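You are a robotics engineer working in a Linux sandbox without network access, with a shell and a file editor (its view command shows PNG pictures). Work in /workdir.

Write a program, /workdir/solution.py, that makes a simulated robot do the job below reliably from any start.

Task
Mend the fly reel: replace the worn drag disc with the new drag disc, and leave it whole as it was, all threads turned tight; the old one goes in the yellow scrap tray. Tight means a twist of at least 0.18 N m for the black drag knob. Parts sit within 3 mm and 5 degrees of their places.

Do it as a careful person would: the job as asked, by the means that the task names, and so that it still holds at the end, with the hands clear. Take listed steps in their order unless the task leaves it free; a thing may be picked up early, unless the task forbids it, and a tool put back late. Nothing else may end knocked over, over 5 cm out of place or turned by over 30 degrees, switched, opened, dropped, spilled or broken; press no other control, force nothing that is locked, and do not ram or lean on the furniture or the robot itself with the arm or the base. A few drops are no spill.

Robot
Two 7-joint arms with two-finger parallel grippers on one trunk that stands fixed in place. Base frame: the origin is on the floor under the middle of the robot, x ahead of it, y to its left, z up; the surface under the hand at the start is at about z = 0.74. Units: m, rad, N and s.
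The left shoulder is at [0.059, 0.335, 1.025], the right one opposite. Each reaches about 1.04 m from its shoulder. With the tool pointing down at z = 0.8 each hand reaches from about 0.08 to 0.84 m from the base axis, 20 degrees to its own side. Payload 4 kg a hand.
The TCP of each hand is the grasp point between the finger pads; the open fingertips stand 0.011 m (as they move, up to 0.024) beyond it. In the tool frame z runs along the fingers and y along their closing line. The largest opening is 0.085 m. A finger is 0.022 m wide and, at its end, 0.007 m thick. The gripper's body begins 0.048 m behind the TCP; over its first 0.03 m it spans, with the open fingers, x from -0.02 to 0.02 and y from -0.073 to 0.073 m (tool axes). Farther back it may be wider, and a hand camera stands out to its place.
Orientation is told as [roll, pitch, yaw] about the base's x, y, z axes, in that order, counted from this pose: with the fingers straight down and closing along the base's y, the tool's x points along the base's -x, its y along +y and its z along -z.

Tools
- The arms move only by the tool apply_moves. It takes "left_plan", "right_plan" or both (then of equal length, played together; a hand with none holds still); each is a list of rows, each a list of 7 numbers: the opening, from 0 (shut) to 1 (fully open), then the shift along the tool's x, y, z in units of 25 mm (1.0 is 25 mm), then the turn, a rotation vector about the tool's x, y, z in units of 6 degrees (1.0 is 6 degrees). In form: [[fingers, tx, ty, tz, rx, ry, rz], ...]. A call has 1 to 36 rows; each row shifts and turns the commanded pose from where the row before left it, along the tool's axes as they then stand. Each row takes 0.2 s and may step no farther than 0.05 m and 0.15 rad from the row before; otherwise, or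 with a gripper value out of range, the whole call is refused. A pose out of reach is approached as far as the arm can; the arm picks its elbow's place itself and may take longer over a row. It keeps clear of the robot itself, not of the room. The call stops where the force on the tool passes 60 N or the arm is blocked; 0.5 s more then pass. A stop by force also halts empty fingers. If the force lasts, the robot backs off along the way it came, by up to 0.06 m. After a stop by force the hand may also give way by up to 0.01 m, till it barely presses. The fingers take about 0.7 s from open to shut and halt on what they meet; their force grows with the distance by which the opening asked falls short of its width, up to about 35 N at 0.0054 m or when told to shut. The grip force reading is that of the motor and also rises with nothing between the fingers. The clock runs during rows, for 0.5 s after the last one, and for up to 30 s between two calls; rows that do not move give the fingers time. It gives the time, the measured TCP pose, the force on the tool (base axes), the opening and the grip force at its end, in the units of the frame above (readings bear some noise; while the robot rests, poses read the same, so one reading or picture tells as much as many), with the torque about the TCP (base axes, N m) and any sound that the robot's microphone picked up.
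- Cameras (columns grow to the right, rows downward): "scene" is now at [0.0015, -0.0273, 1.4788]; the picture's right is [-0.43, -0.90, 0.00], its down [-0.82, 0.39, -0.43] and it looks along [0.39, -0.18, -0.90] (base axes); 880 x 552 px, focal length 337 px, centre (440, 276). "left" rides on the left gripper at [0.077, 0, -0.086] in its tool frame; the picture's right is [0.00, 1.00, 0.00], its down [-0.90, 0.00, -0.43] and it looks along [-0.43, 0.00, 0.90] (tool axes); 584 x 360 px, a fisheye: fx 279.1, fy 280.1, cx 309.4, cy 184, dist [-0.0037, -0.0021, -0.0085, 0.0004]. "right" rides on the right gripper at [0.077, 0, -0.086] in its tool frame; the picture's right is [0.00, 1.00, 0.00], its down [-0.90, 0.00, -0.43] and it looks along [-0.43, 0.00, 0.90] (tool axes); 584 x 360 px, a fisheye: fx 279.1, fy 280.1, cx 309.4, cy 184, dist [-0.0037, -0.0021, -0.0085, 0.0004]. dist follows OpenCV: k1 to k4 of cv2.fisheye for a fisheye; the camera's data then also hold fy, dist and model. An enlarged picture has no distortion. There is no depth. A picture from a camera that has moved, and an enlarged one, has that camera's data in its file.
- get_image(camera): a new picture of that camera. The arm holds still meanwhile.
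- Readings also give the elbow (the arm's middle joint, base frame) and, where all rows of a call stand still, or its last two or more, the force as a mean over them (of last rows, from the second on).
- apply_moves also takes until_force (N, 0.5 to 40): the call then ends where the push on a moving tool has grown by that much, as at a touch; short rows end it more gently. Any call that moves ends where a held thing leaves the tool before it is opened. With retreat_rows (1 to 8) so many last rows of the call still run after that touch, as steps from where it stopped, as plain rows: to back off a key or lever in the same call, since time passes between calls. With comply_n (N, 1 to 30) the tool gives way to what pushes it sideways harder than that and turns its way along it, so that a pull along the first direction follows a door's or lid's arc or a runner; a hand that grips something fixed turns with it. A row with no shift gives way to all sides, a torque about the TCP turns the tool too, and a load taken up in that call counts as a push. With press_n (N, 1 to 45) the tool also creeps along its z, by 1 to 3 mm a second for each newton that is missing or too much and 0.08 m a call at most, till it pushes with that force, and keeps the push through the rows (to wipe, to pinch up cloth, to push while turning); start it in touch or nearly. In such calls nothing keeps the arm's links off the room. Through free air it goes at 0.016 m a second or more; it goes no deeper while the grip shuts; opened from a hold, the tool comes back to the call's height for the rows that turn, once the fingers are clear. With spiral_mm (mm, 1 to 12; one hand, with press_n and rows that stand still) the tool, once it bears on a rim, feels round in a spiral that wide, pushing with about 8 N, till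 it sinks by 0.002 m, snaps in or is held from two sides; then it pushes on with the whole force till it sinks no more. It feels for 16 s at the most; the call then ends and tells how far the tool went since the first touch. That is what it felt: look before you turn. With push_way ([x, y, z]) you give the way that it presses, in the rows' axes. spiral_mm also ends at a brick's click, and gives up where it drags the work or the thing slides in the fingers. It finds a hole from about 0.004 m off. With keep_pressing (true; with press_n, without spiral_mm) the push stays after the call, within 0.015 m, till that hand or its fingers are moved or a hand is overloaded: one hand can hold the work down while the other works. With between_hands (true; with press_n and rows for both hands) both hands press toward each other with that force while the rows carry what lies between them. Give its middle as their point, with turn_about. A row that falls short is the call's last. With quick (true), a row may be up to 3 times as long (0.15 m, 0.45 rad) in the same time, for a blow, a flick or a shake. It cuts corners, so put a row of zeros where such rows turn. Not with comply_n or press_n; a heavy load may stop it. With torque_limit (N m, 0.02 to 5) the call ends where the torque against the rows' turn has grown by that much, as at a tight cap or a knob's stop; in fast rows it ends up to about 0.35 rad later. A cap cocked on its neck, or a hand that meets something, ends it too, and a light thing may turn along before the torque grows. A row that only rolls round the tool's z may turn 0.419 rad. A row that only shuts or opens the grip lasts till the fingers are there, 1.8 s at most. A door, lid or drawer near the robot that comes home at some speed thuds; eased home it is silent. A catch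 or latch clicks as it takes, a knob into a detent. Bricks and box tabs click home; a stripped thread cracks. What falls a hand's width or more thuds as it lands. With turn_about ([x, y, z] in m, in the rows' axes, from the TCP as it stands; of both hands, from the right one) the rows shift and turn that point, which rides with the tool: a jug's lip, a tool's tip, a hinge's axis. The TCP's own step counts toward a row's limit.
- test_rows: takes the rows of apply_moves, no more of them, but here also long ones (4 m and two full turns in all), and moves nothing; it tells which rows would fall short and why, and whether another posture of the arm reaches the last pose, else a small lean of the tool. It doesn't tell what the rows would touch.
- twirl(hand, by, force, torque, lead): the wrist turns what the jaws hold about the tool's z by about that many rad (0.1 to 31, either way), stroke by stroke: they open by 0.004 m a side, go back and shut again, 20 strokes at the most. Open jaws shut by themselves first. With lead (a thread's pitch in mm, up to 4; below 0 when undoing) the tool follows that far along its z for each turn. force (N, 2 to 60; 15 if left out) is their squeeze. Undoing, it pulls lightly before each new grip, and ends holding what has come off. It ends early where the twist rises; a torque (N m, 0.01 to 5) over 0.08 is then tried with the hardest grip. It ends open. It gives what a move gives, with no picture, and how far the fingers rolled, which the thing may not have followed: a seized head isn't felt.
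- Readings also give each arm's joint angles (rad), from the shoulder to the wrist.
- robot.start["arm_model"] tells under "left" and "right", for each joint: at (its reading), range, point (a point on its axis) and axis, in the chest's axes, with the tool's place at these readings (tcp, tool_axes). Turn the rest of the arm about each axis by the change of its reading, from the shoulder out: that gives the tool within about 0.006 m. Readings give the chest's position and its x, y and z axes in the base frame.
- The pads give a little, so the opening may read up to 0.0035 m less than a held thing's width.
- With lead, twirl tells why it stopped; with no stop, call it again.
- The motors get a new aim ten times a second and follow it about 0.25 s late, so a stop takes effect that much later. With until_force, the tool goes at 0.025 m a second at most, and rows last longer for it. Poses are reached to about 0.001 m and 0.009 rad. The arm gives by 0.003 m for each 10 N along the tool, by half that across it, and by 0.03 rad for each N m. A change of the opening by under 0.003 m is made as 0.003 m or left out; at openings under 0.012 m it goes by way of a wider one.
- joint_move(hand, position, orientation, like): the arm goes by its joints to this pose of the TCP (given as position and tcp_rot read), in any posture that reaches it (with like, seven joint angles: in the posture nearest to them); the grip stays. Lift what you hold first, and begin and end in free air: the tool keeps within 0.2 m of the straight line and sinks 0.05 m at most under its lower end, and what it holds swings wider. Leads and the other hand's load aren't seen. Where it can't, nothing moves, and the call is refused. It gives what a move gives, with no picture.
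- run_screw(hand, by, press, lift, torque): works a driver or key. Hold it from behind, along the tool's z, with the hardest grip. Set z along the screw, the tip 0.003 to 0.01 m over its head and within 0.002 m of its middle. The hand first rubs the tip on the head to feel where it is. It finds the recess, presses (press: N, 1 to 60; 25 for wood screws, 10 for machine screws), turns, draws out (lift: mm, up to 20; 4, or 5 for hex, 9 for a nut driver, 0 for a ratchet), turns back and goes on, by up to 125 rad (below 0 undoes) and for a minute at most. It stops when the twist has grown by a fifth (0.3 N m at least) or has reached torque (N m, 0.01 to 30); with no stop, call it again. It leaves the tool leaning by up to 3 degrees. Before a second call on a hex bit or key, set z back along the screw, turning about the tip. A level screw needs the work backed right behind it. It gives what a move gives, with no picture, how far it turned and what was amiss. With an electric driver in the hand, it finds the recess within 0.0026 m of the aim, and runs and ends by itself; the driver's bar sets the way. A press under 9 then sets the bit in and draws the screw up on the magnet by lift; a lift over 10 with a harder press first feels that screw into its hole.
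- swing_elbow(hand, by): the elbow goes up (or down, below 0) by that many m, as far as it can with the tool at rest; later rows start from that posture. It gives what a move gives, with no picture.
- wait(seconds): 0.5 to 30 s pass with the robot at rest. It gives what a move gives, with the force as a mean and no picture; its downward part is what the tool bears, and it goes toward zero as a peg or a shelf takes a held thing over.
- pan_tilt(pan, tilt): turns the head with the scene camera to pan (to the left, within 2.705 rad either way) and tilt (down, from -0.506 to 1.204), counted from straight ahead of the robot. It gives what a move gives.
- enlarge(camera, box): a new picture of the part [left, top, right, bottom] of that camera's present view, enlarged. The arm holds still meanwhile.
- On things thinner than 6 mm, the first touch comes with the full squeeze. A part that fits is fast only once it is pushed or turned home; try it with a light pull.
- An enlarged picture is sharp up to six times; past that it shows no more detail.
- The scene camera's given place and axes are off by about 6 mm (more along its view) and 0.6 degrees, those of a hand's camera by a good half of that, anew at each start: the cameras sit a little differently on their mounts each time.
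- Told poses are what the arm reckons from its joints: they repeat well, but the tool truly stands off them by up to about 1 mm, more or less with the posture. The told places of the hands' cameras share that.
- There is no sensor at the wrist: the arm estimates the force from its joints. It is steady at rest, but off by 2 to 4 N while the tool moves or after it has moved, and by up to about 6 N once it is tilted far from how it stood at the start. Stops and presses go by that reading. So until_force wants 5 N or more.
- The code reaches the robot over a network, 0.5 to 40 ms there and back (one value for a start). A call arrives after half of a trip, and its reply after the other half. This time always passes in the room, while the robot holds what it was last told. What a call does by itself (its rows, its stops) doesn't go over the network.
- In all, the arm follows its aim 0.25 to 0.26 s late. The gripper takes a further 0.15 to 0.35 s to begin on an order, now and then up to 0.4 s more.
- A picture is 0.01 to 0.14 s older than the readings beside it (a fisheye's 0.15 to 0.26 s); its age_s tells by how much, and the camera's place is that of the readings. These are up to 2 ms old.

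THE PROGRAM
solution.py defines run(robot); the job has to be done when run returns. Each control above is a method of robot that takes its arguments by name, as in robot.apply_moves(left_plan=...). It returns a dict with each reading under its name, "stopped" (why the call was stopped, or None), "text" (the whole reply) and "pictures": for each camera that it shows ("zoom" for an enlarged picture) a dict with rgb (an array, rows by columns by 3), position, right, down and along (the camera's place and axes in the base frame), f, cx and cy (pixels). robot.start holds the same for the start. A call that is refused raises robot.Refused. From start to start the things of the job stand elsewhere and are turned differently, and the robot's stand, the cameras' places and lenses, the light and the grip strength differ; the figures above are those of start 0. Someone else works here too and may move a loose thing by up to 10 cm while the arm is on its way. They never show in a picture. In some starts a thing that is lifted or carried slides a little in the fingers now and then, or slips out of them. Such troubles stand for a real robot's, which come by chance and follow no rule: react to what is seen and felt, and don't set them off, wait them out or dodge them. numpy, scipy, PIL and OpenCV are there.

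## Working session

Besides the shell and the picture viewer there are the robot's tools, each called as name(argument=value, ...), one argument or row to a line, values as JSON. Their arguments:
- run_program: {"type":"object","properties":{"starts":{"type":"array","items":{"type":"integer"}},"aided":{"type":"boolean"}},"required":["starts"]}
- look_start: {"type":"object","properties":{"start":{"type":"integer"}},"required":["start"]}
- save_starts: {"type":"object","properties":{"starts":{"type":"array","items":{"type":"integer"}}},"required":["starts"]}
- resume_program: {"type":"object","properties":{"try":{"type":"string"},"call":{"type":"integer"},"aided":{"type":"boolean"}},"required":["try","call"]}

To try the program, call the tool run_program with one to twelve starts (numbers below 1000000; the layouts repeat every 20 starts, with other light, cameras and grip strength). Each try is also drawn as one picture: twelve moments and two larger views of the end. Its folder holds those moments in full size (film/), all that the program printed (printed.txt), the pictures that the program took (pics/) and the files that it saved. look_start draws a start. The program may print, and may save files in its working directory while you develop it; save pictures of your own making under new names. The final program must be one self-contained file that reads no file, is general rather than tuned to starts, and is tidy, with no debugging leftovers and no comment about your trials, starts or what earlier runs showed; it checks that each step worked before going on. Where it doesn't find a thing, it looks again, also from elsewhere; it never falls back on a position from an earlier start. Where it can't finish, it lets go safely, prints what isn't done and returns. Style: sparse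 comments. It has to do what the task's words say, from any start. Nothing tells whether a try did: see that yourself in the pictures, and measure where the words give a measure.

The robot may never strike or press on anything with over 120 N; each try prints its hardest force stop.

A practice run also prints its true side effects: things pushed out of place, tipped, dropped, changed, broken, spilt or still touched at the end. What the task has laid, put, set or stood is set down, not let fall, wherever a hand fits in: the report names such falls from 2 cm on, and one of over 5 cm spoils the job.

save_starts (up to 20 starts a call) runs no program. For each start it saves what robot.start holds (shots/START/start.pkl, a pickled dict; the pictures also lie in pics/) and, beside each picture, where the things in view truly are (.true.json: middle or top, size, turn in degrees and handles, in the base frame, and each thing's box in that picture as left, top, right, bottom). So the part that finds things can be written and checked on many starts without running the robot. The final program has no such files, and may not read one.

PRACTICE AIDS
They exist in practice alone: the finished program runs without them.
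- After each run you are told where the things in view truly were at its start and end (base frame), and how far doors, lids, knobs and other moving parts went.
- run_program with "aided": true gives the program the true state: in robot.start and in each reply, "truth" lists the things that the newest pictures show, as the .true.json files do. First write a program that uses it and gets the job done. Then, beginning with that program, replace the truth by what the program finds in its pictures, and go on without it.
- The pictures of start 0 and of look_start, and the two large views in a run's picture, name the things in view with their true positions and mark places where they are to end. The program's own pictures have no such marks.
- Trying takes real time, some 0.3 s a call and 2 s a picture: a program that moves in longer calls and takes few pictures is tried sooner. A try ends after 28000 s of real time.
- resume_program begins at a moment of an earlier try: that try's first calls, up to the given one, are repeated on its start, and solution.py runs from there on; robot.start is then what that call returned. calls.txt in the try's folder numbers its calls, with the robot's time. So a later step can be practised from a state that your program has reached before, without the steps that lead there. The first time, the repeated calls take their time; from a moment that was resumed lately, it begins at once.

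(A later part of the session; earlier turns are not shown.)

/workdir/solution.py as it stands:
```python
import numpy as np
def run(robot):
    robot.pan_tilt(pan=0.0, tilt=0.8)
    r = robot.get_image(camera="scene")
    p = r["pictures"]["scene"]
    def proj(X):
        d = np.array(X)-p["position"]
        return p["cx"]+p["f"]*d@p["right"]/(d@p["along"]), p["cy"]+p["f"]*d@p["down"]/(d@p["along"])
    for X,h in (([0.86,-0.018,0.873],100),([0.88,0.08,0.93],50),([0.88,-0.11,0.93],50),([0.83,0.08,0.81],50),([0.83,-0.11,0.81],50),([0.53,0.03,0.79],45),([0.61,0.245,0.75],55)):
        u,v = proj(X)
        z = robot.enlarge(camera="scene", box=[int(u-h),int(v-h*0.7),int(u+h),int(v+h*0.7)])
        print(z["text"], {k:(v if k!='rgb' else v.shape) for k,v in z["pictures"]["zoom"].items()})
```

View /tmp/m.png

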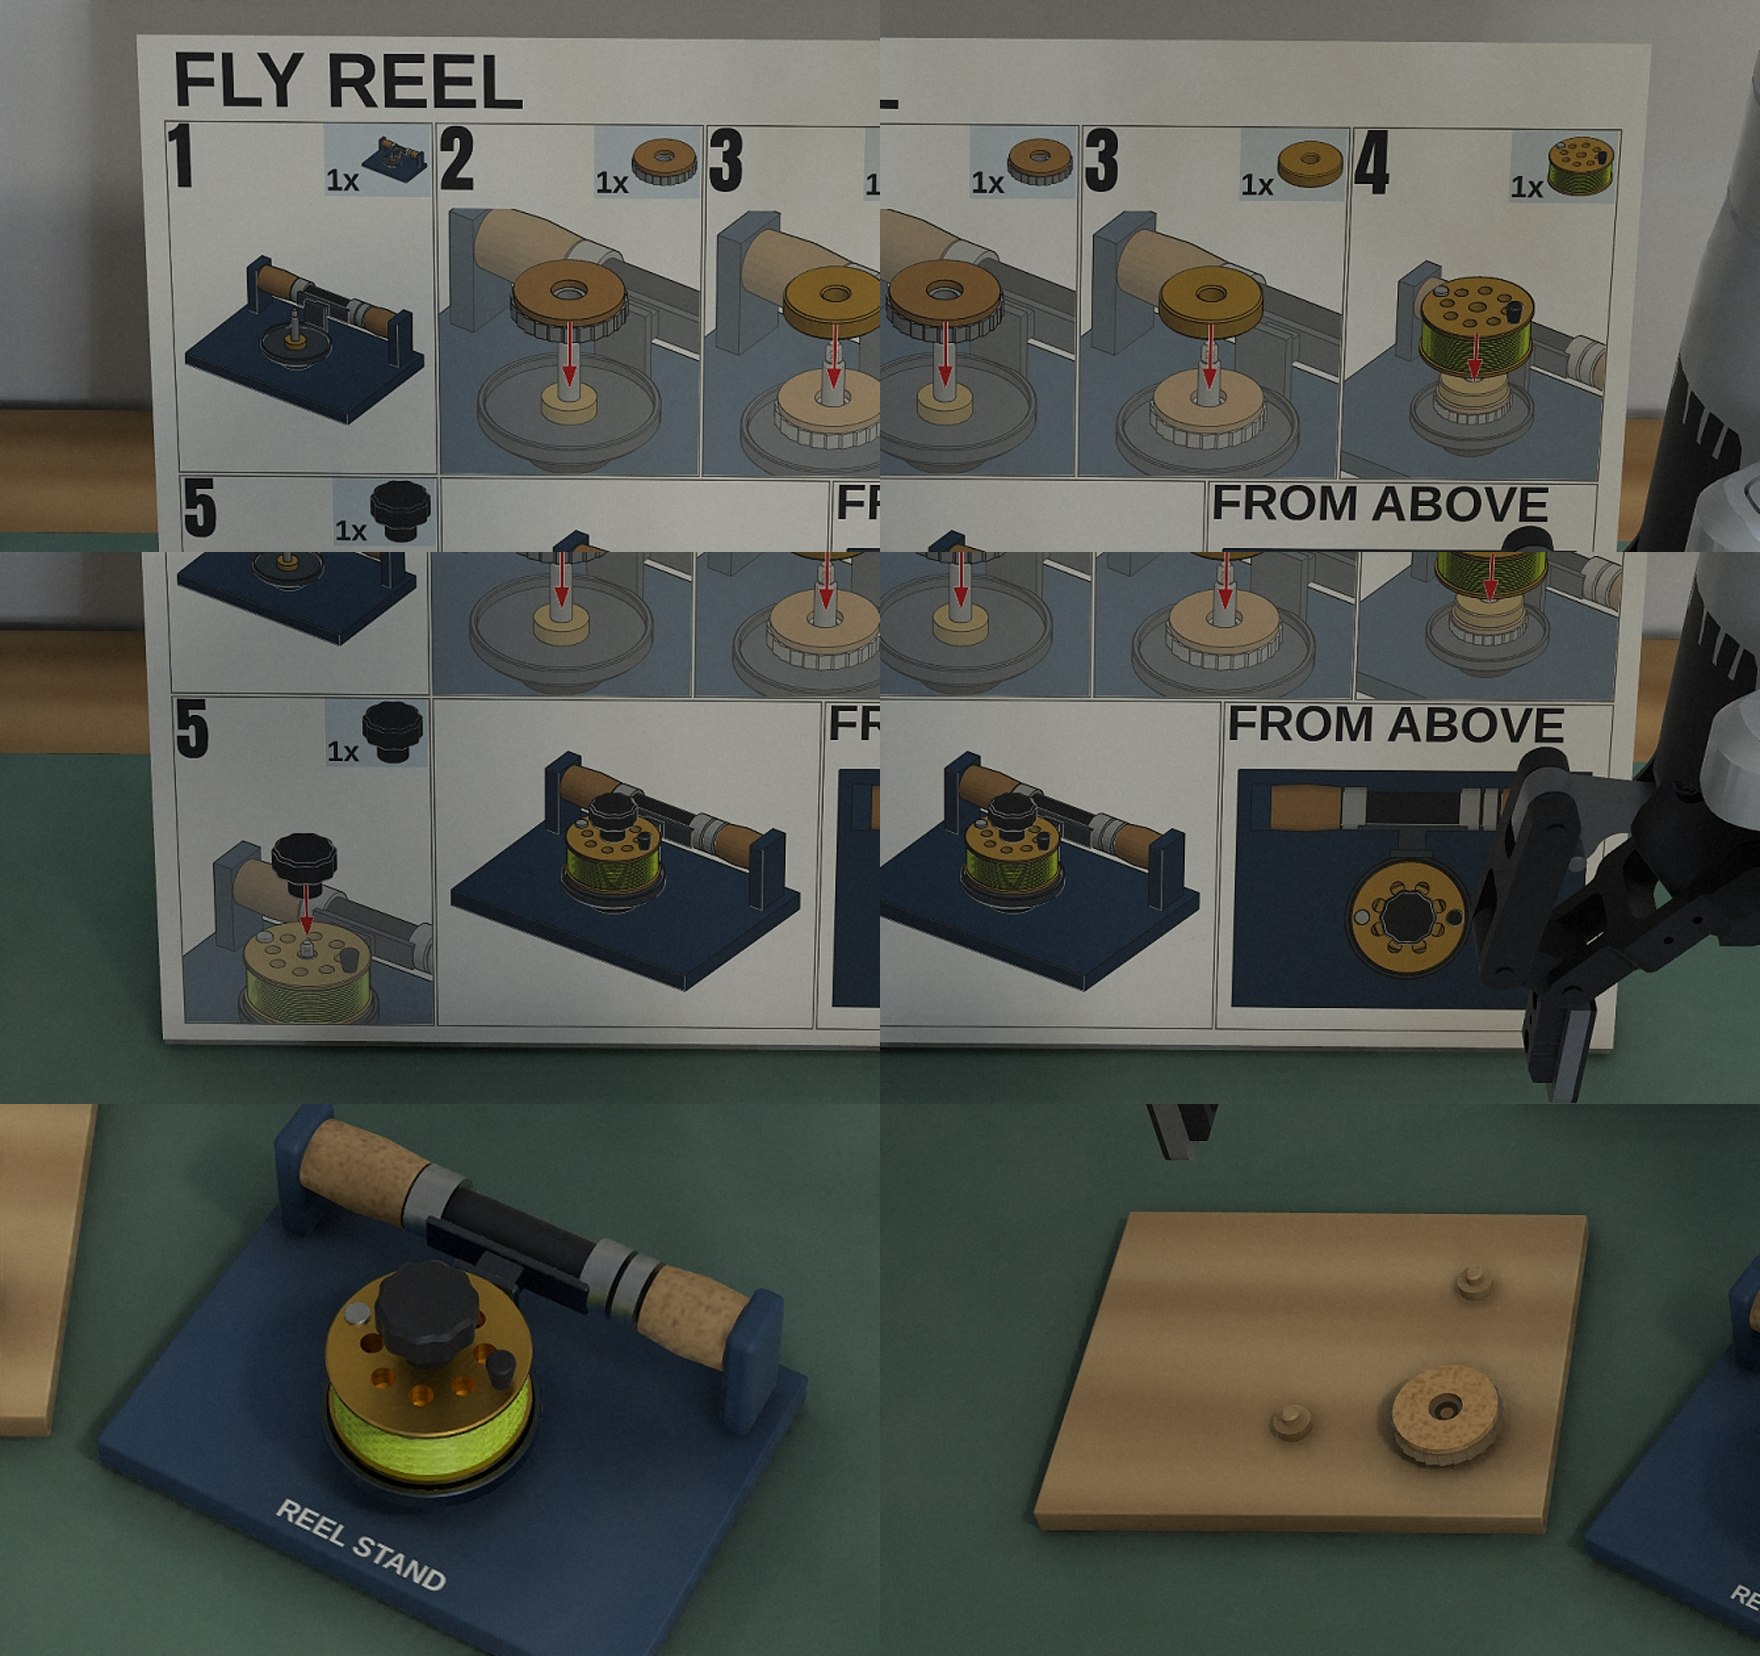

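```bash
mkdir -p /workdir/dev; cd /workdir; cat > dev/lib0.py <<'EOF'
import numpy as np, pickle
from scipy.spatial.transform import Rotation as Rot
np.set_printoptions(precision=4, suppress=True, linewidth=200)
R0 = np.diag([-1.0, 1.0, -1.0])
def ori(yaw, lean=0.0):
    return Rot.from_euler("z", yaw).as_matrix() @ Rot.from_euler("y", -lean).as_matrix() @ R0
class Arm:
    def __init__(s, robot, hand):
        s.r, s.h = robot, hand
        s.take(robot.start); s.grip = min(1.0, s.w/0.085)
    def take(s, r):
        h = s.h
        if h+"_position" in r:
            s.last = r
            s.p = np.array(r[h+"_position"]); s.R = Rot.from_euler("xyz", r[h+"_tcp_rot"]).as_matrix() @ R0
            s.w = r[h+"_width"]; s.F = np.array(r[h+"_wrist_force"]); s.M = np.array(r[h+"_moment"]); s.q = np.array(r[h+"_joint angles"])
        return r
    def rows(s, p, R, step=0.04, turn=0.14, n=1):
        rv = Rot.from_matrix(s.R.T @ R).as_rotvec()
        d = np.asarray(p) - s.p
        n = int(max(n, np.ceil(np.linalg.norm(d)/step), np.ceil(np.linalg.norm(rv)/turn)))
        out = []
        for i in range(n):
            Ri = s.R @ Rot.from_rotvec(rv*i/n).as_matrix()
            out.append([s.grip, *(Ri.T @ d/n/0.025), *(rv/n/np.radians(6))])
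        return [[float(v) for v in r] for r in out]
    def play(s, rows, **k):
        for i in range(0, len(rows), 36):
            r = s.take(s.r.apply_moves(**{s.h+"_plan": rows[i:i+36]}, **k))
            if r["stopped"]: break
        return r
    def show(s, tag, r=None):
        r = r or s.last
        print(tag, s.h, "t", r.get("clock"), "p", s.p, "rot", r.get(s.h+"_tcp_rot"), "w", s.w, "gf", r.get(s.h+"_grip_force"), "F", s.F, "M", s.M, "stop", r["stopped"])
    def go(s, p, R=None, step=0.04, **k):
        R = s.R if R is None else R
        r = s.play(s.rows(p, R, step), **k)
        s.show("go %s" % np.round(p,4), r)
        return r
    def jaws(s, w):
        s.grip = float(np.clip(w/0.085, 0, 1))
        r = s.play([[s.grip,0,0,0,0,0,0]])
        s.show("jaws %.4f" % w, r)
        return r
    def zoom(s, X, half=50):
        a = s.R @ np.array([-0.4315,0,0.9021]); ri = s.R @ np.array([0,1.,0]); dn = s.R @ np.array([-0.9021,0,-0.4315])
        d = np.asarray(X) - (s.p + s.R @ np.array([0.077,0,-0.086]))
        x,y,z = d@ri, d@dn, d@a
        th = np.arctan2(np.hypot(x,y), z); k = th/max(np.hypot(x,y),1e-9)
        u,v = 309.4+279.1*x*k, 184+280.1*y*k
        box=[int(u-half),int(v-half*0.616),int(u+half),int(v+half*0.616)]
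        r = s.r.enlarge(camera=s.h, box=box)
        print("zoom", box, r["text"], {k:(v if k!='rgb' else v.shape) for k,v in r["pictures"]["zoom"].items()})
        return r
def truth(r):
    for t in r.get("truth", []):
        if "shirt" in t["name"] or "leaf" in t["name"]: continue
        print("   T", {k:v for k,v in t.items() if k!="box"})
EOF
cat dev/lib0.py - > solution.py <<'EOF'
def run(robot):
    L = Arm(robot, "left")
    c = np.array([0.526,0.032,0.0]); yaw = np.radians(-28)
    z = lambda h: c+[0,0,h]
    r = L.go(z(0.90), ori(yaw)); print(r["text"]); print(r.keys(), r["pictures"].keys())
    r = L.go(z(0.90), ori(yaw))
    r = robot.get_image(camera="left"); truth(r); print(r["text"]); print(r.keys())
    L.zoom(z(0.81), 70)
    L.go(z(0.86), ori(yaw))
    L.zoom(z(0.81), 100)
    L.jaws(0.045)
    L.go(z(0.838), ori(yaw), step=0.01)
    robot.get_image(camera="left")
    L.zoom(z(0.82), 100)
    r = L.take(robot.twirl(hand="left", by=-6.28, lead=-1.0, force=30)); print(r["text"])
    truth(robot.get_image(camera="left"))
    r = L.take(robot.twirl(hand="left", by=-25, lead=-1.0, force=30)); print(r["text"])
    truth(robot.get_image(camera="left"))
EOF
```

```text
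(no output)
```

run_program(
  starts=[0],
  aided=true,
)

```text
start 0: the program ran to its end; ended at 106 s after 14 calls; force stops 0; side effects: none; picture: runs/003_start0/film.png
truly, at the start (base frame, m): fly reel frame middle [0.538, 0.025, 0.774], turned -118.0 degrees; new drag disc middle [0.575, 0.19, 0.761], turned -90.0 degrees; gold reel spool middle [0.526, 0.032, 0.794], turned -118.0 degrees; black drag knob middle [0.526, 0.032, 0.814], turned -118.0 degrees; worn tray top [0.629, -0.199, 0.744], turned -70.0 degrees; yellow scrap tray middle [0.629, -0.199, 0.751], turned -70.0 degrees; reel parts board middle [0.61, 0.245, 0.751], turned -90.0 degrees; orange club t-shirt middle [0.689, -0.486, 0.779], its own corners (two of the hem, then the upper outer ends) [[0.592, -0.502, 0.746], [0.681, -0.519, 0.746], [0.762, -0.55, 0.745], [0.653, -0.405, 0.745]], the middle of its top edge [0.788, -0.449, 0.755], 21% lying open; fly reel leaflet middle [0.86, -0.018, 0.873], turned -90.0 degrees; shirt basket middle [0.69, -0.49, 0.772], turned -90.0 degrees
truly, at the end (base frame, m): fly reel frame middle [0.538, 0.025, 0.774], turned -118.0 degrees; new drag disc middle [0.575, 0.19, 0.761], turned -90.0 degrees; brass pressure plate middle [0.526, 0.032, 0.79], turned -118.0 degrees; gold reel spool middle [0.526, 0.032, 0.794], turned -118.0 degrees; black drag knob middle [0.526, 0.032, 0.817], turned -109.0 degrees; worn drag disc middle [0.526, 0.032, 0.781], turned -118.0 degrees; worn tray top [0.629, -0.199, 0.744], turned -70.0 degrees; reel parts board middle [0.61, 0.245, 0.751], turned -90.0 degrees; yellow scrap tray middle [0.629, -0.199, 0.751], turned -70.0 degrees; fly reel leaflet middle [0.86, -0.018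, 0.873], turned -90.0 degrees; orange club t-shirt middle [0.689, -0.486, 0.779], its own corners (two of the hem, then the upper outer ends) [[0.592, -0.502, 0.746], [0.681, -0.519, 0.746], [0.762, -0.55, 0.745], [0.653, -0.405, 0.745]], the middle of its top edge [0.788, -0.449, 0.755], 21% lying open; shirt basket middle [0.69, -0.49, 0.772], turned -90.0 degrees
4], 'size': [0.114, 0.104], 'yaw': -70.0}
   T {'name': 'reel parts board', 'centre': [0.61, 0.245, 0.751], 'size': [0.19, 0.15, 0.022], 'yaw': -90.0, 'tilt': 0, 'foot_top_z': [0.74, 0.762]}
   T {'name': 'yellow scrap tray', 'centre': [0.629, -0.199, 0.751], 'size': [0.12, 0.11, 0.022], 'yaw': -70.0, 'tilt': 0, 'foot_top_z': [0.74, 0.762]}
clock: 105.9
left_position: [0.5248, 0.0322, 0.8418]
left_tcp_rot: [0.009, -0.002, -0.335]
left_wrist_force: [0.3, -1.0, -0.7]
left_mean force: [0.31, -0.92, -0.71]
left_moment: [0.21, 0.02, -0.01]
left_width: 0.044
left_grip_force: 0.1
left_joint angles: [1.005, 0.881, 0.819, 1.421, -0.663, 1.126, -2.89]
left_elbow: [0.2419, 0.057, 1.2888]
right_position: [0.5112, -0.1842, 1.0025]
right_tcp_rot: [0.0, 0.0, 0.0]
right_wrist_force: [-0.4, -0.2, 1.5]
right_mean force: [-0.38, -0.27, 1.51]
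right_moment: [0.22, 0.09, 0.11]
right_width: 0.0852
right_grip_force: 0.2
right_joint angles: [-0.199, 0.567, -0.855, 1.429, 0.429, 1.339, 2.464]
right_elbow: [0.276, -0.3809, 1.3822]
chest position: [-0.0001, -0.0, 1.0248]
chest axes: [[1.0, 0.0, 0.0], [0.0, 1.0, 0.0], [0.0, 0.0, 1.0]]
head pan, tilt: [-0.443, 1.129]
fingers rolled: -12.741
strokes: 5
   T {'name': 'fly reel frame', 'centre': [0.538, 0.025, 0.774], 'size': [0.18, 0.125, 0.069], 'yaw': -118.0, 'tilt': 0, 'foot_top_z': [0.74, 0.809]}
   T {'name': 'new drag disc', 'centre': [0.575, 0.19, 0.761], 'size': [0.042, 0.042, 0.009], 'yaw': -90.0, 'tilt': 0, 'foot_top_z': [0.757, 0.766]}
   T {'name': 'brass pressure plate', 'centre': [0.526, 0.032, 0.79], 'size': [0.037, 0.037, 0.008], 'yaw': -118.0, 'tilt': 0, 'foot_top_z': [0.786, 0.794]}
   T {'name': 'gold reel spool', 'centre': [0.526, 0.032, 0.794], 'size': [0.06, 0.06, 0.035], 'yaw': -118.0, 'tilt': 0, 'foot_top_z': [0.777, 0.812]}
   T {'name': 'black drag knob', 'centre': [0.526, 0.032, 0.817], 'size': [0.029, 0.029, 0.024], 'yaw': -109.0, 'tilt': 0, 'foot_top_z': [0.805, 0.829]}
   T {'name': 'worn drag disc', 'centre': [0.526, 0.032, 0.781], 'size': [0.042, 0.042, 0.009], 'yaw': -118.0, 'tilt': 0, 'foot_top_z': [0.777, 0.786]}
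   T {'name': 'worn tray', 'top': [0.629, -0.199, 0.744], 'size': [0.114, 0.104], 'yaw': -70.0}
   T {'name': 'reel parts board', 'centre': [0.61, 0.245, 0.751], 'size': [0.19, 0.15, 0.022], 'yaw': -90.0, 'tilt': 0, 'foot_top_z': [0.74, 0.762]}
   T {'name': 'yellow scrap tray', 'centre': [0.629, -0.199, 0.751], 'size': [0.12, 0.11, 0.022], 'yaw': -70.0, 'tilt': 0, 'foot_top_z': [0.74, 0.762]}
```

```bash
cd /workdir; grep -v "^   T" runs/003_start0/printed.txt | cut -c1-420; cat runs/003_start0/calls.txt; ls runs/003_start0/pics; cat > dev/mont.py <<'EOF'
import sys
from PIL import Image
fs=sys.argv[2:]; n=int(sys.argv[1])
ims=[Image.open(f).convert('RGB') for f in fs]
w=max(i.width for i in ims); h=max(i.height for i in ims)
W=Image.new('RGB',(w*n,h*((len(ims)+n-1)//n)))
for i,im in enumerate(ims): W.paste(im,((i%n)*w,(i//n)*h))
if W.width>1800: W=W.resize((1800,W.height*1800//W.width),Image.LANCZOS)
W.save('/tmp/m.png')
EOF
python3 dev/mont.py 2 runs/003_start0/pics/0{0[1-9],1}*.png
```

```text
go [0.526 0.032 0.9  ] left t 2.7 p [0.5258 0.0331 0.9008] rot [-0.002, 0.002, -0.487] w 0.0852 gf 0.1 F [ 0.7 -1.1 -0.1] M [0.11 0.   0.05] stop None
clock: 2.7
left_position: [0.5258, 0.0331, 0.9008]
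left_tcp_rot: [-0.002, 0.002, -0.487]
left_wrist_force: [0.7, -1.1, -0.1]
left_moment: [0.11, 0.0, 0.05]
left_width: 0.0852
left_grip_force: 0.1
left_joint angles: [0.291, 0.759, -0.517, 1.312, 0.379, 1.166, 2.791]
left_elbow: [0.337, 0.253, 1.3321]
right_position: [0.5112, -0.1842, 1.0025]
right_tcp_rot: [0.0, 0.0, 0.0]
right_wrist_force: [0.1, -0.3, -1.3]
right_moment: [0.04, 0.03, 0.04]
right_width: 0.0852
right_grip_force: 0.1
right_joint angles: [-0.199, 0.567, -0.855, 1.429, 0.429, 1.339, 2.464]
right_elbow: [0.276, -0.3809, 1.3822]
left joints allow a turn about the tool's z of: [0.698, -6.283]
chest position: [-0.0001, -0.0, 1.0248]
chest axes: [[1.0, 0.0, 0.0], [0.0, 1.0, 0.0], [0.0, 0.0, 1.0]]
head pan, tilt: [-0.443, 1.129]
dict_keys(['stopped', 'text', 'clock', 'left_position', 'left_tcp_rot', 'left_wrist_force', 'left_moment', 'left_width', 'left_grip_force', 'left_joint angles', 'left_elbow', 'right_position', 'right_tcp_rot', 'right_wrist_force', 'right_moment', 'right_width', 'right_grip_force', 'right_joint angles', 'right_elbow', "left joints allow a turn about the tool's z of", 'chest position', 'chest axes', 'head pan, tilt', '
go [0.526 0.032 0.9  ] left t 4.2 p [0.5258 0.0307 0.8999] rot [-0.002, 0.0, -0.487] w 0.0852 gf 0.1 F [-0.5  0.3 -0.7] M [-0.08 -0.2  -0.01] stop None
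taken
dict_keys(['stopped', 'text', 'taken', 'truth', 'pictures'])
zoom [241, 130, 381, 217] 4.03 times; it has an f, cx and cy of its own {'position': array([0.4587, 0.0666, 0.9867]), 'right': array([0.4689, 0.8832, 0.0002]), 'down': array([ 0.7971, -0.4234,  0.4304]), 'along': array([ 0.3804, -0.2016, -0.9026]), 'f': 1125.2, 'cx': 284.9, 'cy': 336.1, 'age_s': 0.225, 'rgb': (584, 584, 3)}
go [0.526 0.032 0.86 ] left t 4.9 p [0.5267 0.0317 0.86  ] rot [0.007, -0.002, -0.494] w 0.0852 gf 0.1 F [ 0.1  1.1 -0.4] M [-0.17  0.05 -0.02] stop None
zoom [208, 140, 408, 263] 2.71 times; it has an f, cx and cy of its own {'position': array([0.459 , 0.0675, 0.9465]), 'right': array([0.4747, 0.8801, 0.0083]), 'down': array([ 0.7919, -0.4312,  0.4323]), 'along': array([ 0.3841, -0.1986, -0.9017]), 'f': 756.6, 'cx': 296.3, 'cy': 239.6, 'age_s': 0.233, 'rgb': (584, 584, 3)}
jaws 0.0450 left t 6.3 p [0.5263 0.0322 0.8596] rot [0.007, 0.0, -0.494] w 0.0452 gf 0.1 F [0.  0.  0.2] M [-0.01  0.06  0.01] stop None
go [0.526 0.032 0.838] left t 7.4 p [0.5255 0.0324 0.8376] rot [-0.002, 0.002, -0.483] w 0.0452 gf 0.1 F [ 1.1 -0.1  0.3] M [ 0.06  0.2  -0.04] stop None
zoom [209, 177, 409, 300] 2.62 times; it has an f, cx and cy of its own {'position': array([0.4585, 0.0684, 0.9241]), 'right': array([0.4657, 0.885 , 0.    ]), 'down': array([ 0.7992, -0.4206,  0.4295]), 'along': array([ 0.38  , -0.2   , -0.9031]), 'f': 730.5, 'cx': 293.1, 'cy': 132.6, 'age_s': 0.234, 'rgb': (584, 584, 3)}
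clock: 43.8
left_position: [0.5257, 0.0318, 0.8388]
left_tcp_rot: [-0.001, 0.007, 2.634]
left_wrist_force: [0.1, 0.5, -0.4]
left_mean force: [0.16, 0.58, -0.4]
left_moment: [-0.08, -0.02, 0.0]
left_width: 0.044
left_grip_force: 0.1
left_joint angles: [0.667, 0.77, 0.175, 1.414, -0.145, 0.963, 0.049]
left_elbow: [0.2939, 0.1532, 1.3258]
right_position: [0.5112, -0.1842, 1.0025]
right_tcp_rot: [0.0, 0.0, 0.0]
right_wrist_force: [0.1, -1.2, 0.4]
right_mean force: [0.13, -1.3, 0.4]
right_moment: [0.23, 0.05, 0.02]
right_width: 0.0852
right_grip_force: 0.1
right_joint angles: [-0.199, 0.567, -0.855, 1.429, 0.429, 1.339, 2.464]
right_elbow: [0.276, -0.3809, 1.3822]
chest position: [-0.0001, -0.0, 1.0248]
chest axes: [[1.0, 0.0, 0.0], [0.0, 1.0, 0.0], [0.0, 0.0, 1.0]]
head pan, tilt: [-0.443, 1.129]
fingers rolled: -6.283
strokes: 4
clock: 105.9
left_position: [0.5248, 0.0322, 0.8418]
left_tcp_rot: [0.009, -0.002, -0.335]
left_wrist_force: [0.3, -1.0, -0.7]
left_mean force: [0.31, -0.92, -0.71]
left_moment: [0.21, 0.02, -0.01]
left_width: 0.044
left_grip_force: 0.1
left_joint angles: [1.005, 0.881, 0.819, 1.421, -0.663, 1.126, -2.89]
left_elbow: [0.2419, 0.057, 1.2888]
right_position: [0.5112, -0.1842, 1.0025]
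right_tcp_rot: [0.0, 0.0, 0.0]
right_wrist_force: [-0.4, -0.2, 1.5]
right_mean force: [-0.38, -0.27, 1.51]
right_moment: [0.22, 0.09, 0.11]
right_width: 0.0852
right_grip_force: 0.2
right_joint angles: [-0.199, 0.567, -0.855, 1.429, 0.429, 1.339, 2.464]
right_elbow: [0.276, -0.3809, 1.3822]
chest position: [-0.0001, -0.0, 1.0248]
chest axes: [[1.0, 0.0, 0.0], [0.0, 1.0, 0.0], [0.0, 0.0, 1.0]]
head pan, tilt: [-0.443, 1.129]
fingers rolled: -12.741
strokes: 5
1 2.7 s apply_moves
2 4.2 s apply_moves
3 4.2 s get_image
4 4.2 s enlarge
5 4.9 s apply_moves
6 4.9 s enlarge
7 6.3 s apply_moves
8 7.4 s apply_moves
9 7.4 s get_image
10 7.4 s enlarge
11 43.8 s twirl
12 43.8 s get_image
13 105.9 s twirl
14 105.9 s get_image
000_left.json
000_left.png
000_right.json
000_right.png
000_scene.json
000_scene.png
003_left.json
003_left.png
004_zoom.json
004_zoom.png
006_zoom.json
006_zoom.png
010_left.json
010_left.png
011_zoom.json
011_zoom.png
014_left.json
014_left.png
017_left.json
017_left.png
```

View /tmp/m.png

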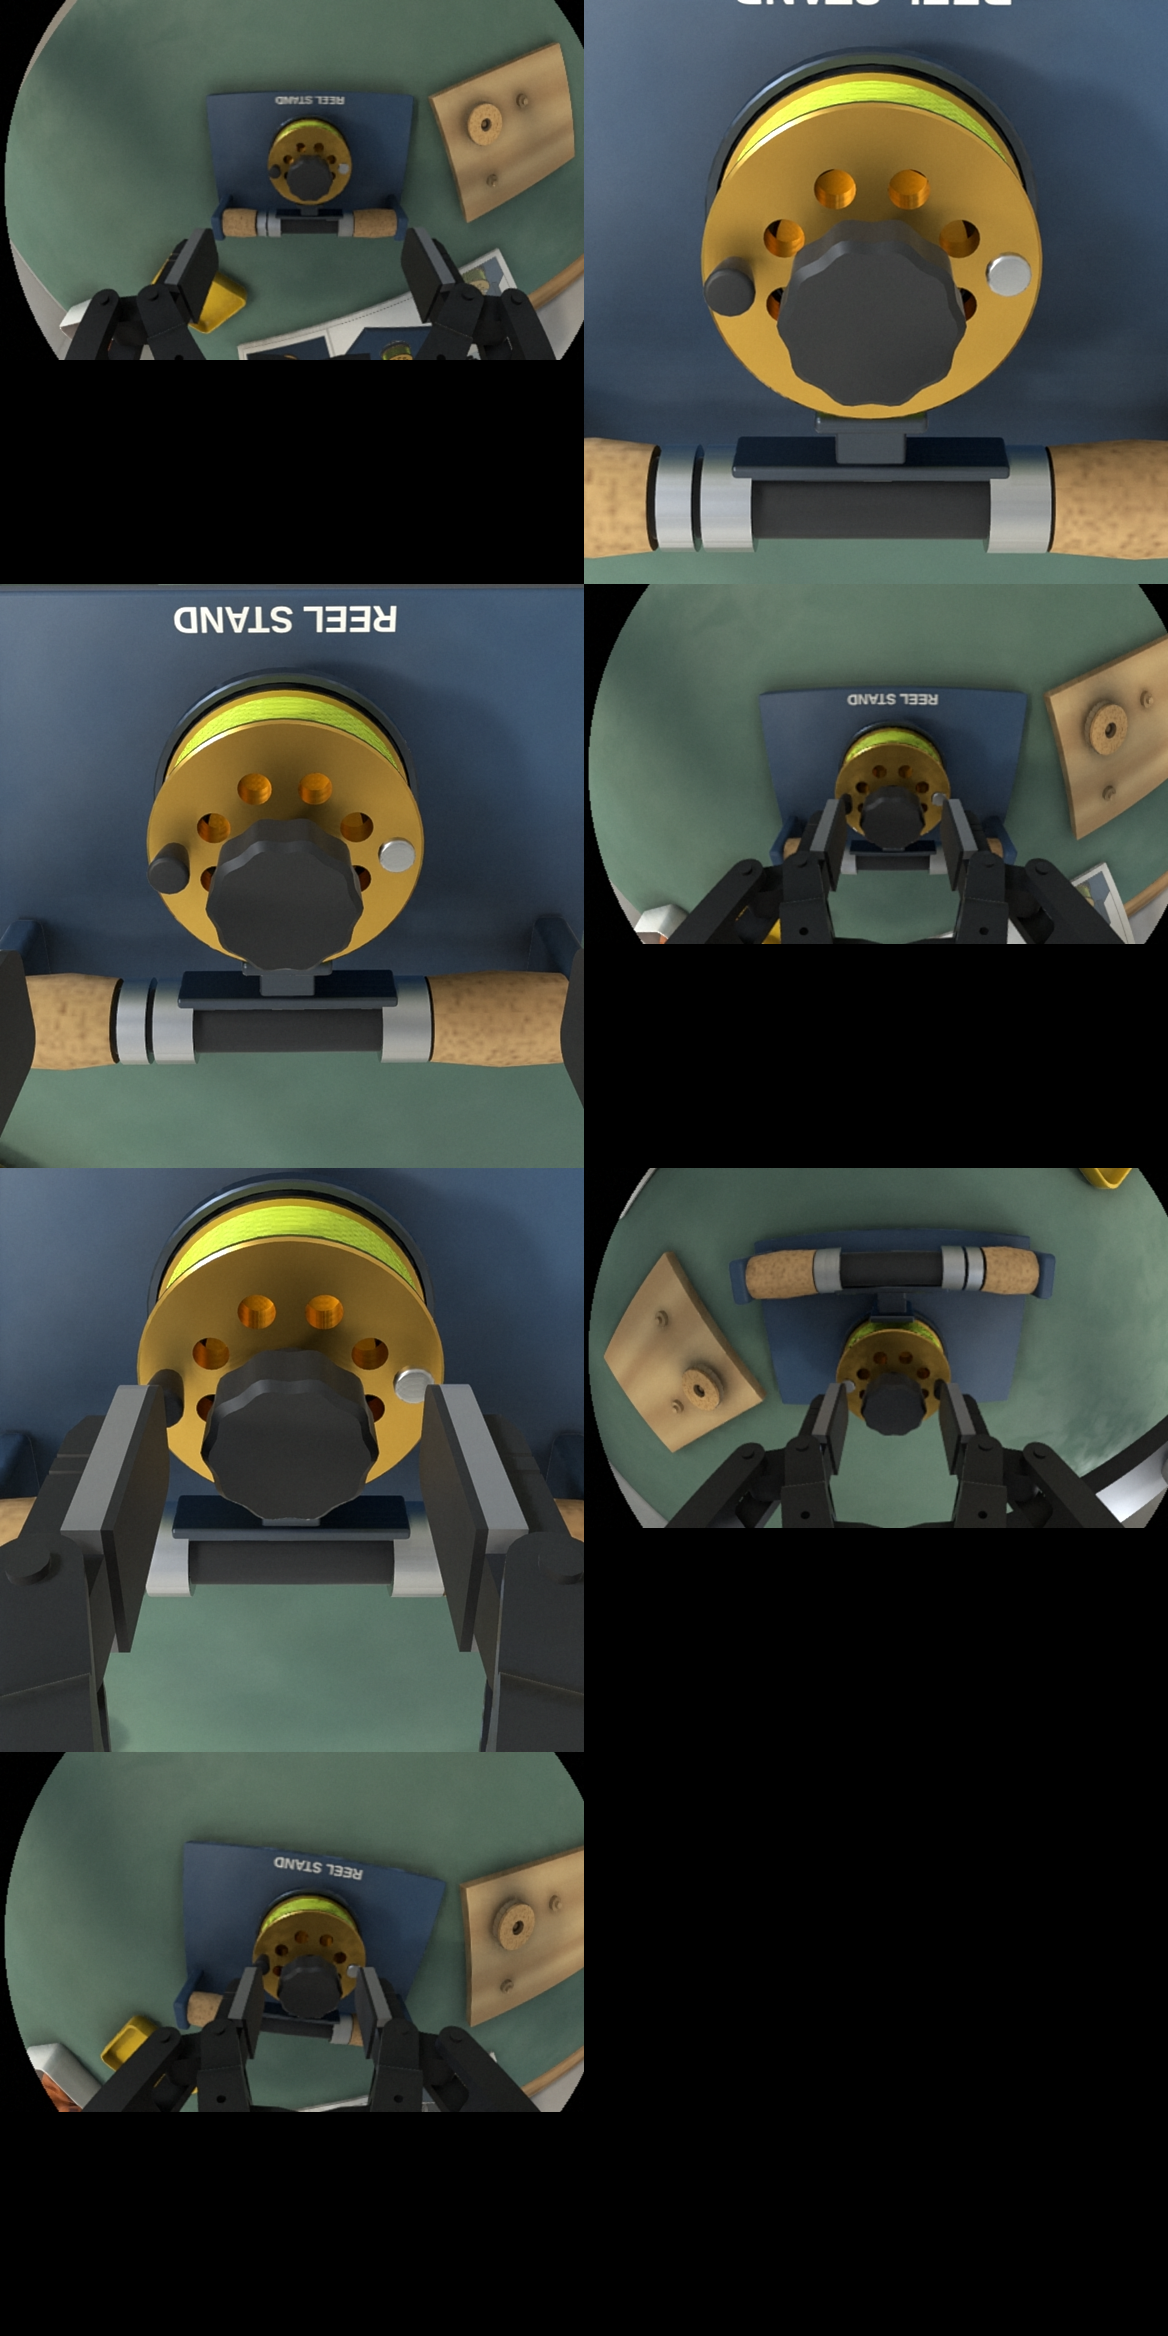

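```bash
cd /workdir; cat dev/lib0.py - > solution.py <<'EOF'
def run(robot):
    L = Arm(robot, "left")
    L.take(robot.wait(seconds=0.5))
    c = np.array([0.526,0.032,0.0]); yaw = np.radians(-28)
    z = lambda h: c+[0,0,h]
    for i in range(4):
        r = L.take(robot.twirl(hand="left", by=-25, lead=-1.0, force=30)); L.show("twirl", r); print(r["text"].split("tilt")[-1], [k for k in r if not k.startswith(("left","right"))])
        truth(robot.get_image(camera="left"))
        if r["stopped"] or L.w < 0.033: break
    L.grip = 0
    L.zoom(L.p-[0,0,0.02], 80)
    L.go(L.p+[0,0,0.04], step=0.01)
    L.zoom(L.p-[0,0,0.04], 100)
    truth(robot.get_image(camera="left"))
EOF
```

```text
(no output)
```

resume_program(
  try="003_start0",
  call=14,
  aided=true,
)

```text
start 0: the program ran to its end; ended at 217 s after 9 calls; force stops 0; side effects: reel knob is still touched; picture: runs/004_start0/film.png
truly, at the start (base frame, m): fly reel frame middle [0.538, 0.025, 0.774], turned -118.0 degrees; new drag disc middle [0.575, 0.19, 0.761], turned -90.0 degrees; gold reel spool middle [0.526, 0.032, 0.794], turned -118.0 degrees; black drag knob middle [0.526, 0.032, 0.814], turned -118.0 degrees; worn tray top [0.629, -0.199, 0.744], turned -70.0 degrees; yellow scrap tray middle [0.629, -0.199, 0.751], turned -70.0 degrees; reel parts board middle [0.61, 0.245, 0.751], turned -90.0 degrees; orange club t-shirt middle [0.689, -0.486, 0.779], its own corners (two of the hem, then the upper outer ends) [[0.592, -0.502, 0.746], [0.681, -0.519, 0.746], [0.762, -0.55, 0.745], [0.653, -0.405, 0.745]], the middle of its top edge [0.788, -0.449, 0.755], 21% lying open; fly reel leaflet middle [0.86, -0.018, 0.873], turned -90.0 degrees; shirt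 basket middle [0.69, -0.49, 0.772], turned -90.0 degrees
truly, at the end (base frame, m): fly reel frame middle [0.538, 0.025, 0.774], turned -118.0 degrees; new drag disc middle [0.575, 0.19, 0.761], turned -90.0 degrees; brass pressure plate middle [0.526, 0.032, 0.79], turned -118.0 degrees; gold reel spool middle [0.526, 0.032, 0.794], turned -118.0 degrees; black drag knob middle [0.526, 0.032, 0.865], turned -109.0 degrees; worn drag disc middle [0.526, 0.032, 0.781], turned -118.0 degrees; worn tray top [0.629, -0.199, 0.744], turned -70.0 degrees; reel parts board middle [0.61, 0.245, 0.751], turned -90.0 degrees; yellow scrap tray middle [0.629, -0.199, 0.751], turned -70.0 degrees; fly reel leaflet middle [0.86, -0.018, 0.873], turned -90.0 degrees; orange club t-shirt middle [0.689, -0.486, 0.779], its own corners (two of the hem, then the upper outer ends) [[0.592, -0.502, 0.746], [0.681, -0.519, 0.746], [0.762, -0.55, 0.745], [0.653, -0.405, 0.745]], the middle of its top edge [0.788, -0.449, 0.755], 21% lying open; shirt basket middle [0.69, -0.49, 0.772], turned -90.0 degrees
tray', 'top': [0.629, -0.199, 0.744], 'size': [0.114, 0.104], 'yaw': -70.0}
   T {'name': 'reel parts board', 'centre': [0.61, 0.245, 0.751], 'size': [0.19, 0.15, 0.022], 'yaw': -90.0, 'tilt': 0, 'foot_top_z': [0.74, 0.762]}
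   T {'name': 'yellow scrap tray', 'centre': [0.629, -0.199, 0.751], 'size': [0.12, 0.11, 0.022], 'yaw': -70.0, 'tilt': 0, 'foot_top_z': [0.74, 0.762]}
zoom [229, 185, 389, 284] 3.39 times; it has an f, cx and cy of its own {'position': array([0.4531, 0.0571, 0.9369]), 'right': array([ 0.3213,  0.947 , -0.0024]), 'down': array([ 0.8546, -0.2888,  0.4316]), 'along': array([ 0.408 , -0.1407, -0.9021]), 'f': 945.4, 'cx': 293.2, 'cy': 108.2, 'age_s': 0.239, 'rgb': (584, 584, 3)}
go [0.5252 0.0319 0.8903] left t 216.7 p [0.5258 0.0324 0.8913] rot [-0.003, 0.0, -0.326] w 0.0292 gf 35.3 F [ 0.4 -0.6 -1.3] M [ 0.04  0.06 -0.18] stop None
zoom [209, 151, 409, 274] 2.69 times; it has an f, cx and cy of its own {'position': array([0.4537, 0.0575, 0.9778]), 'right': array([ 0.3215,  0.9469, -0.0022]), 'down': array([ 0.8544, -0.2891,  0.4318]), 'along': array([ 0.4082, -0.1408, -0.902 ]), 'f': 750.1, 'cx': 293.1, 'cy': 207.3, 'age_s': 0.217, 'rgb': (584, 584, 3)}
   T {'name': 'fly reel frame', 'centre': [0.538, 0.025, 0.774], 'size': [0.18, 0.125, 0.069], 'yaw': -118.0, 'tilt': 0, 'foot_top_z': [0.74, 0.809]}
   T {'name': 'new drag disc', 'centre': [0.575, 0.19, 0.761], 'size': [0.042, 0.042, 0.009], 'yaw': -90.0, 'tilt': 0, 'foot_top_z': [0.757, 0.766]}
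   T {'name': 'brass pressure plate', 'centre': [0.526, 0.032, 0.79], 'size': [0.037, 0.037, 0.008], 'yaw': -118.0, 'tilt': 0, 'foot_top_z': [0.786, 0.794]}
   T {'name': 'gold reel spool', 'centre': [0.526, 0.032, 0.794], 'size': [0.06, 0.06, 0.035], 'yaw': -118.0, 'tilt': 0, 'foot_top_z': [0.777, 0.812]}
   T {'name': 'black drag knob', 'centre': [0.526, 0.032, 0.865], 'size': [0.029, 0.029, 0.024], 'yaw': -109.0, 'tilt': 1, 'foot_top_z': [0.853, 0.877]}
   T {'name': 'worn drag disc', 'centre': [0.526, 0.032, 0.781], 'size': [0.042, 0.042, 0.009], 'yaw': -118.0, 'tilt': 0, 'foot_top_z': [0.777, 0.786]}
   T {'name': 'worn tray', 'top': [0.629, -0.199, 0.744], 'size': [0.114, 0.104], 'yaw': -70.0}
   T {'name': 'reel parts board', 'centre': [0.61, 0.245, 0.751], 'size': [0.19, 0.15, 0.022], 'yaw': -90.0, 'tilt': 0, 'foot_top_z': [0.74, 0.762]}
   T {'name': 'yellow scrap tray', 'centre': [0.629, -0.199, 0.751], 'size': [0.12, 0.11, 0.022], 'yaw': -70.0, 'tilt': 0, 'foot_top_z': [0.74, 0.762]}
```

```bash
cd /workdir; grep -E "^[^ ]|knob" runs/004_start0/printed.txt | cut -c1-320; cat runs/004_start0/calls.txt; ls runs/004_start0/pics; python3 dev/mont.py 2 $(ls runs/004_start0/pics/*zoom.png | tail -2)
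```

```text
twirl left t 179.4 p [0.5252 0.0325 0.8445] rot [-0.011, 0.003, -0.328] w 0.044 gf 0.1 F [ 0.2 -0.3 -0.5] M [-0.06  0.03 -0.05] stop None
: [-0.443, 1.129]
fingers rolled: -12.566
strokes: 5 ['stopped', 'text', 'clock', 'chest position', 'chest axes', 'head pan, tilt', 'fingers rolled', 'strokes', 'truth', 'pictures']
   T {'name': 'black drag knob', 'centre': [0.526, 0.032, 0.819], 'size': [0.029, 0.029, 0.024], 'yaw': -109.0, 'tilt': 0, 'foot_top_z': [0.807, 0.831]}
twirl left t 215.1 p [0.5252 0.0319 0.8503] rot [-0.003, 0.0, -0.326] w 0.0292 gf 35.0 F [ 0.2 -0.5 -0.2] M [ 0.13 -0.02  0.  ] stop it has come off its thread and is still held
: [-0.443, 1.129]
fingers rolled: -6.283
strokes: 3
stopped: it has come off its thread and is still held ['stopped', 'text', 'clock', 'chest position', 'chest axes', 'head pan, tilt', 'fingers rolled', 'strokes', 'truth', 'pictures']
   T {'name': 'black drag knob', 'centre': [0.525, 0.032, 0.824], 'size': [0.029, 0.029, 0.024], 'yaw': -109.0, 'tilt': 1, 'foot_top_z': [0.812, 0.836]}
zoom [229, 185, 389, 284] 3.39 times; it has an f, cx and cy of its own {'position': array([0.4531, 0.0571, 0.9369]), 'right': array([ 0.3213,  0.947 , -0.0024]), 'down': array([ 0.8546, -0.2888,  0.4316]), 'along': array([ 0.408 , -0.1407, -0.9021]), 'f': 945.4, 'cx': 293.2, 'cy': 108.2, 'age_s': 0.239, 'rgb': (584, 5
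go [0.5252 0.0319 0.8903] left t 216.7 p [0.5258 0.0324 0.8913] rot [-0.003, 0.0, -0.326] w 0.0292 gf 35.3 F [ 0.4 -0.6 -1.3] M [ 0.04  0.06 -0.18] stop None
zoom [209, 151, 409, 274] 2.69 times; it has an f, cx and cy of its own {'position': array([0.4537, 0.0575, 0.9778]), 'right': array([ 0.3215,  0.9469, -0.0022]), 'down': array([ 0.8544, -0.2891,  0.4318]), 'along': array([ 0.4082, -0.1408, -0.902 ]), 'f': 750.1, 'cx': 293.1, 'cy': 207.3, 'age_s': 0.217, 'rgb': (584, 5
   T {'name': 'black drag knob', 'centre': [0.526, 0.032, 0.865], 'size': [0.029, 0.029, 0.024], 'yaw': -109.0, 'tilt': 1, 'foot_top_z': [0.853, 0.877]}
1 2.7 s apply_moves
2 4.2 s apply_moves
3 4.2 s get_image
4 4.2 s enlarge
5 4.9 s apply_moves
6 4.9 s enlarge
7 6.3 s apply_moves
8 7.4 s apply_moves
9 7.4 s get_image
10 7.4 s enlarge
11 43.8 s twirl
12 43.8 s get_image
13 105.9 s twirl
14 105.9 s get_image
15 106.9 s wait
16 179.4 s twirl
17 179.4 s get_image
18 215.1 s twirl
19 215.1 s get_image
20 215.1 s enlarge
21 216.7 s apply_moves
22 216.7 s enlarge
23 216.7 s get_image
018_left.json
018_left.png
022_left.json
022_left.png
025_left.json
025_left.png
026_zoom.json
026_zoom.png
028_zoom.json
028_zoom.png
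029_left.json
029_left.png
```

View /tmp/m.png

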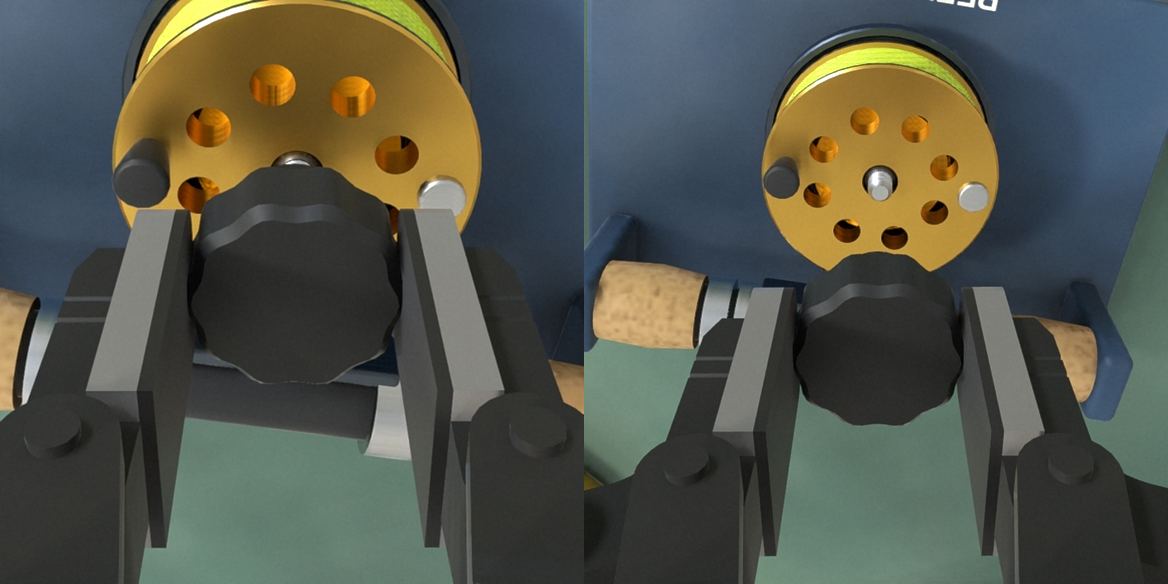

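```bash
cd /workdir; cat dev/lib0.py - > solution.py <<'EOF'
def run(robot):
    L = Arm(robot, "left"); L.grip=0
    L.take(robot.wait(seconds=0.5)); L.show("w")
    c = np.array([0.526,0.032,0.0]); yaw = np.radians(-28)
    z = lambda h: c+[0,0,h]
    for i in range(3):
        L.take(robot.wait(seconds=1.0)); L.show("wait")
    for i in range(3):
        L.play([[0,0,0,0,0,0,0]]); L.show("zero")
    for i in range(6):
        L.play([[0,0,0.02,0,0,0,0]]); L.show("y+0.5mm")
    for i in range(6):
        L.play([[0,0,-0.02,0,0,0,0]]); L.show("y-0.5mm")
    for i in range(2):
        L.play([[0,0,0,0,0,0,0]]*5); L.show("zero5")
    for i in range(6):
        L.play([[0,0.02,0,0,0,0,0]]+[[0,0,0,0,0,0,0]]*4); L.show("x+0.5mm")
    for i in range(4):
        L.play([[0,0,0.8*(-1)**i,0,0,0,0]]); L.show("y20")
        L.take(robot.wait(seconds=1.0)); L.show("wait")
        L.take(robot.wait(seconds=2.0)); L.show("wait")
    for i in range(4):
        L.play([[0,0,0,0.2*(-1)**i,0,0,0]]*4); L.show("z20")
        L.play([[0,0,0,0,0,0,0]]*5); L.show("zero5")
    P = np.array([0.47,0.19,0])
    L.go(P+[0,0,0.89], ori(0))
    L.go(P+[0,0,0.79], ori(0))
    L.go(P+[0,0,0.77], ori(0), step=0.002, until_force=5)
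    L.jaws(0.05)
    L.go(P+[0,0,0.88], ori(0))
    truth(robot.get_image(camera="left"))
    L.zoom(P+[0,0,0.75],50)
    L.jaws(0.085)
    L.go(z(0.88), ori(yaw))
    L.zoom(z(0.80),60)
    L.go(z(0.84), ori(yaw))
    L.zoom(z(0.80),30)
    L.go(z(0.803), ori(yaw), step=0.01, until_force=8)
    L.zoom(z(0.80),100)
    L.jaws(0.0)
    L.zoom(z(0.80),100)
    L.go(L.p+[0,0,0.06], step=0.01)
    L.zoom(z(0.82),100)
    truth(robot.get_image(camera="left"))
    P = np.array([0.46,0.30,0])
    L.go(P+[0,0,0.87], ori(0))
    L.go(P+[0,0,0.78], ori(0))
    L.go(P+[0,0,0.76], ori(0), step=0.002, until_force=5)
    L.jaws(0.085)
    L.go(P+[0,0,0.88], ori(0))
    truth(robot.get_image(camera="left"))
    L.zoom(P+[0,0,0.76],60)
    L.go(z(0.88), ori(yaw))
    L.zoom(z(0.79),60)
    L.go(z(0.84), ori(yaw))
    L.zoom(z(0.79),60)
    truth(robot.get_image(camera="left"))
    robot.pan_tilt(pan=0.0, tilt=0.8)
EOF
```

```text
(no output)
```

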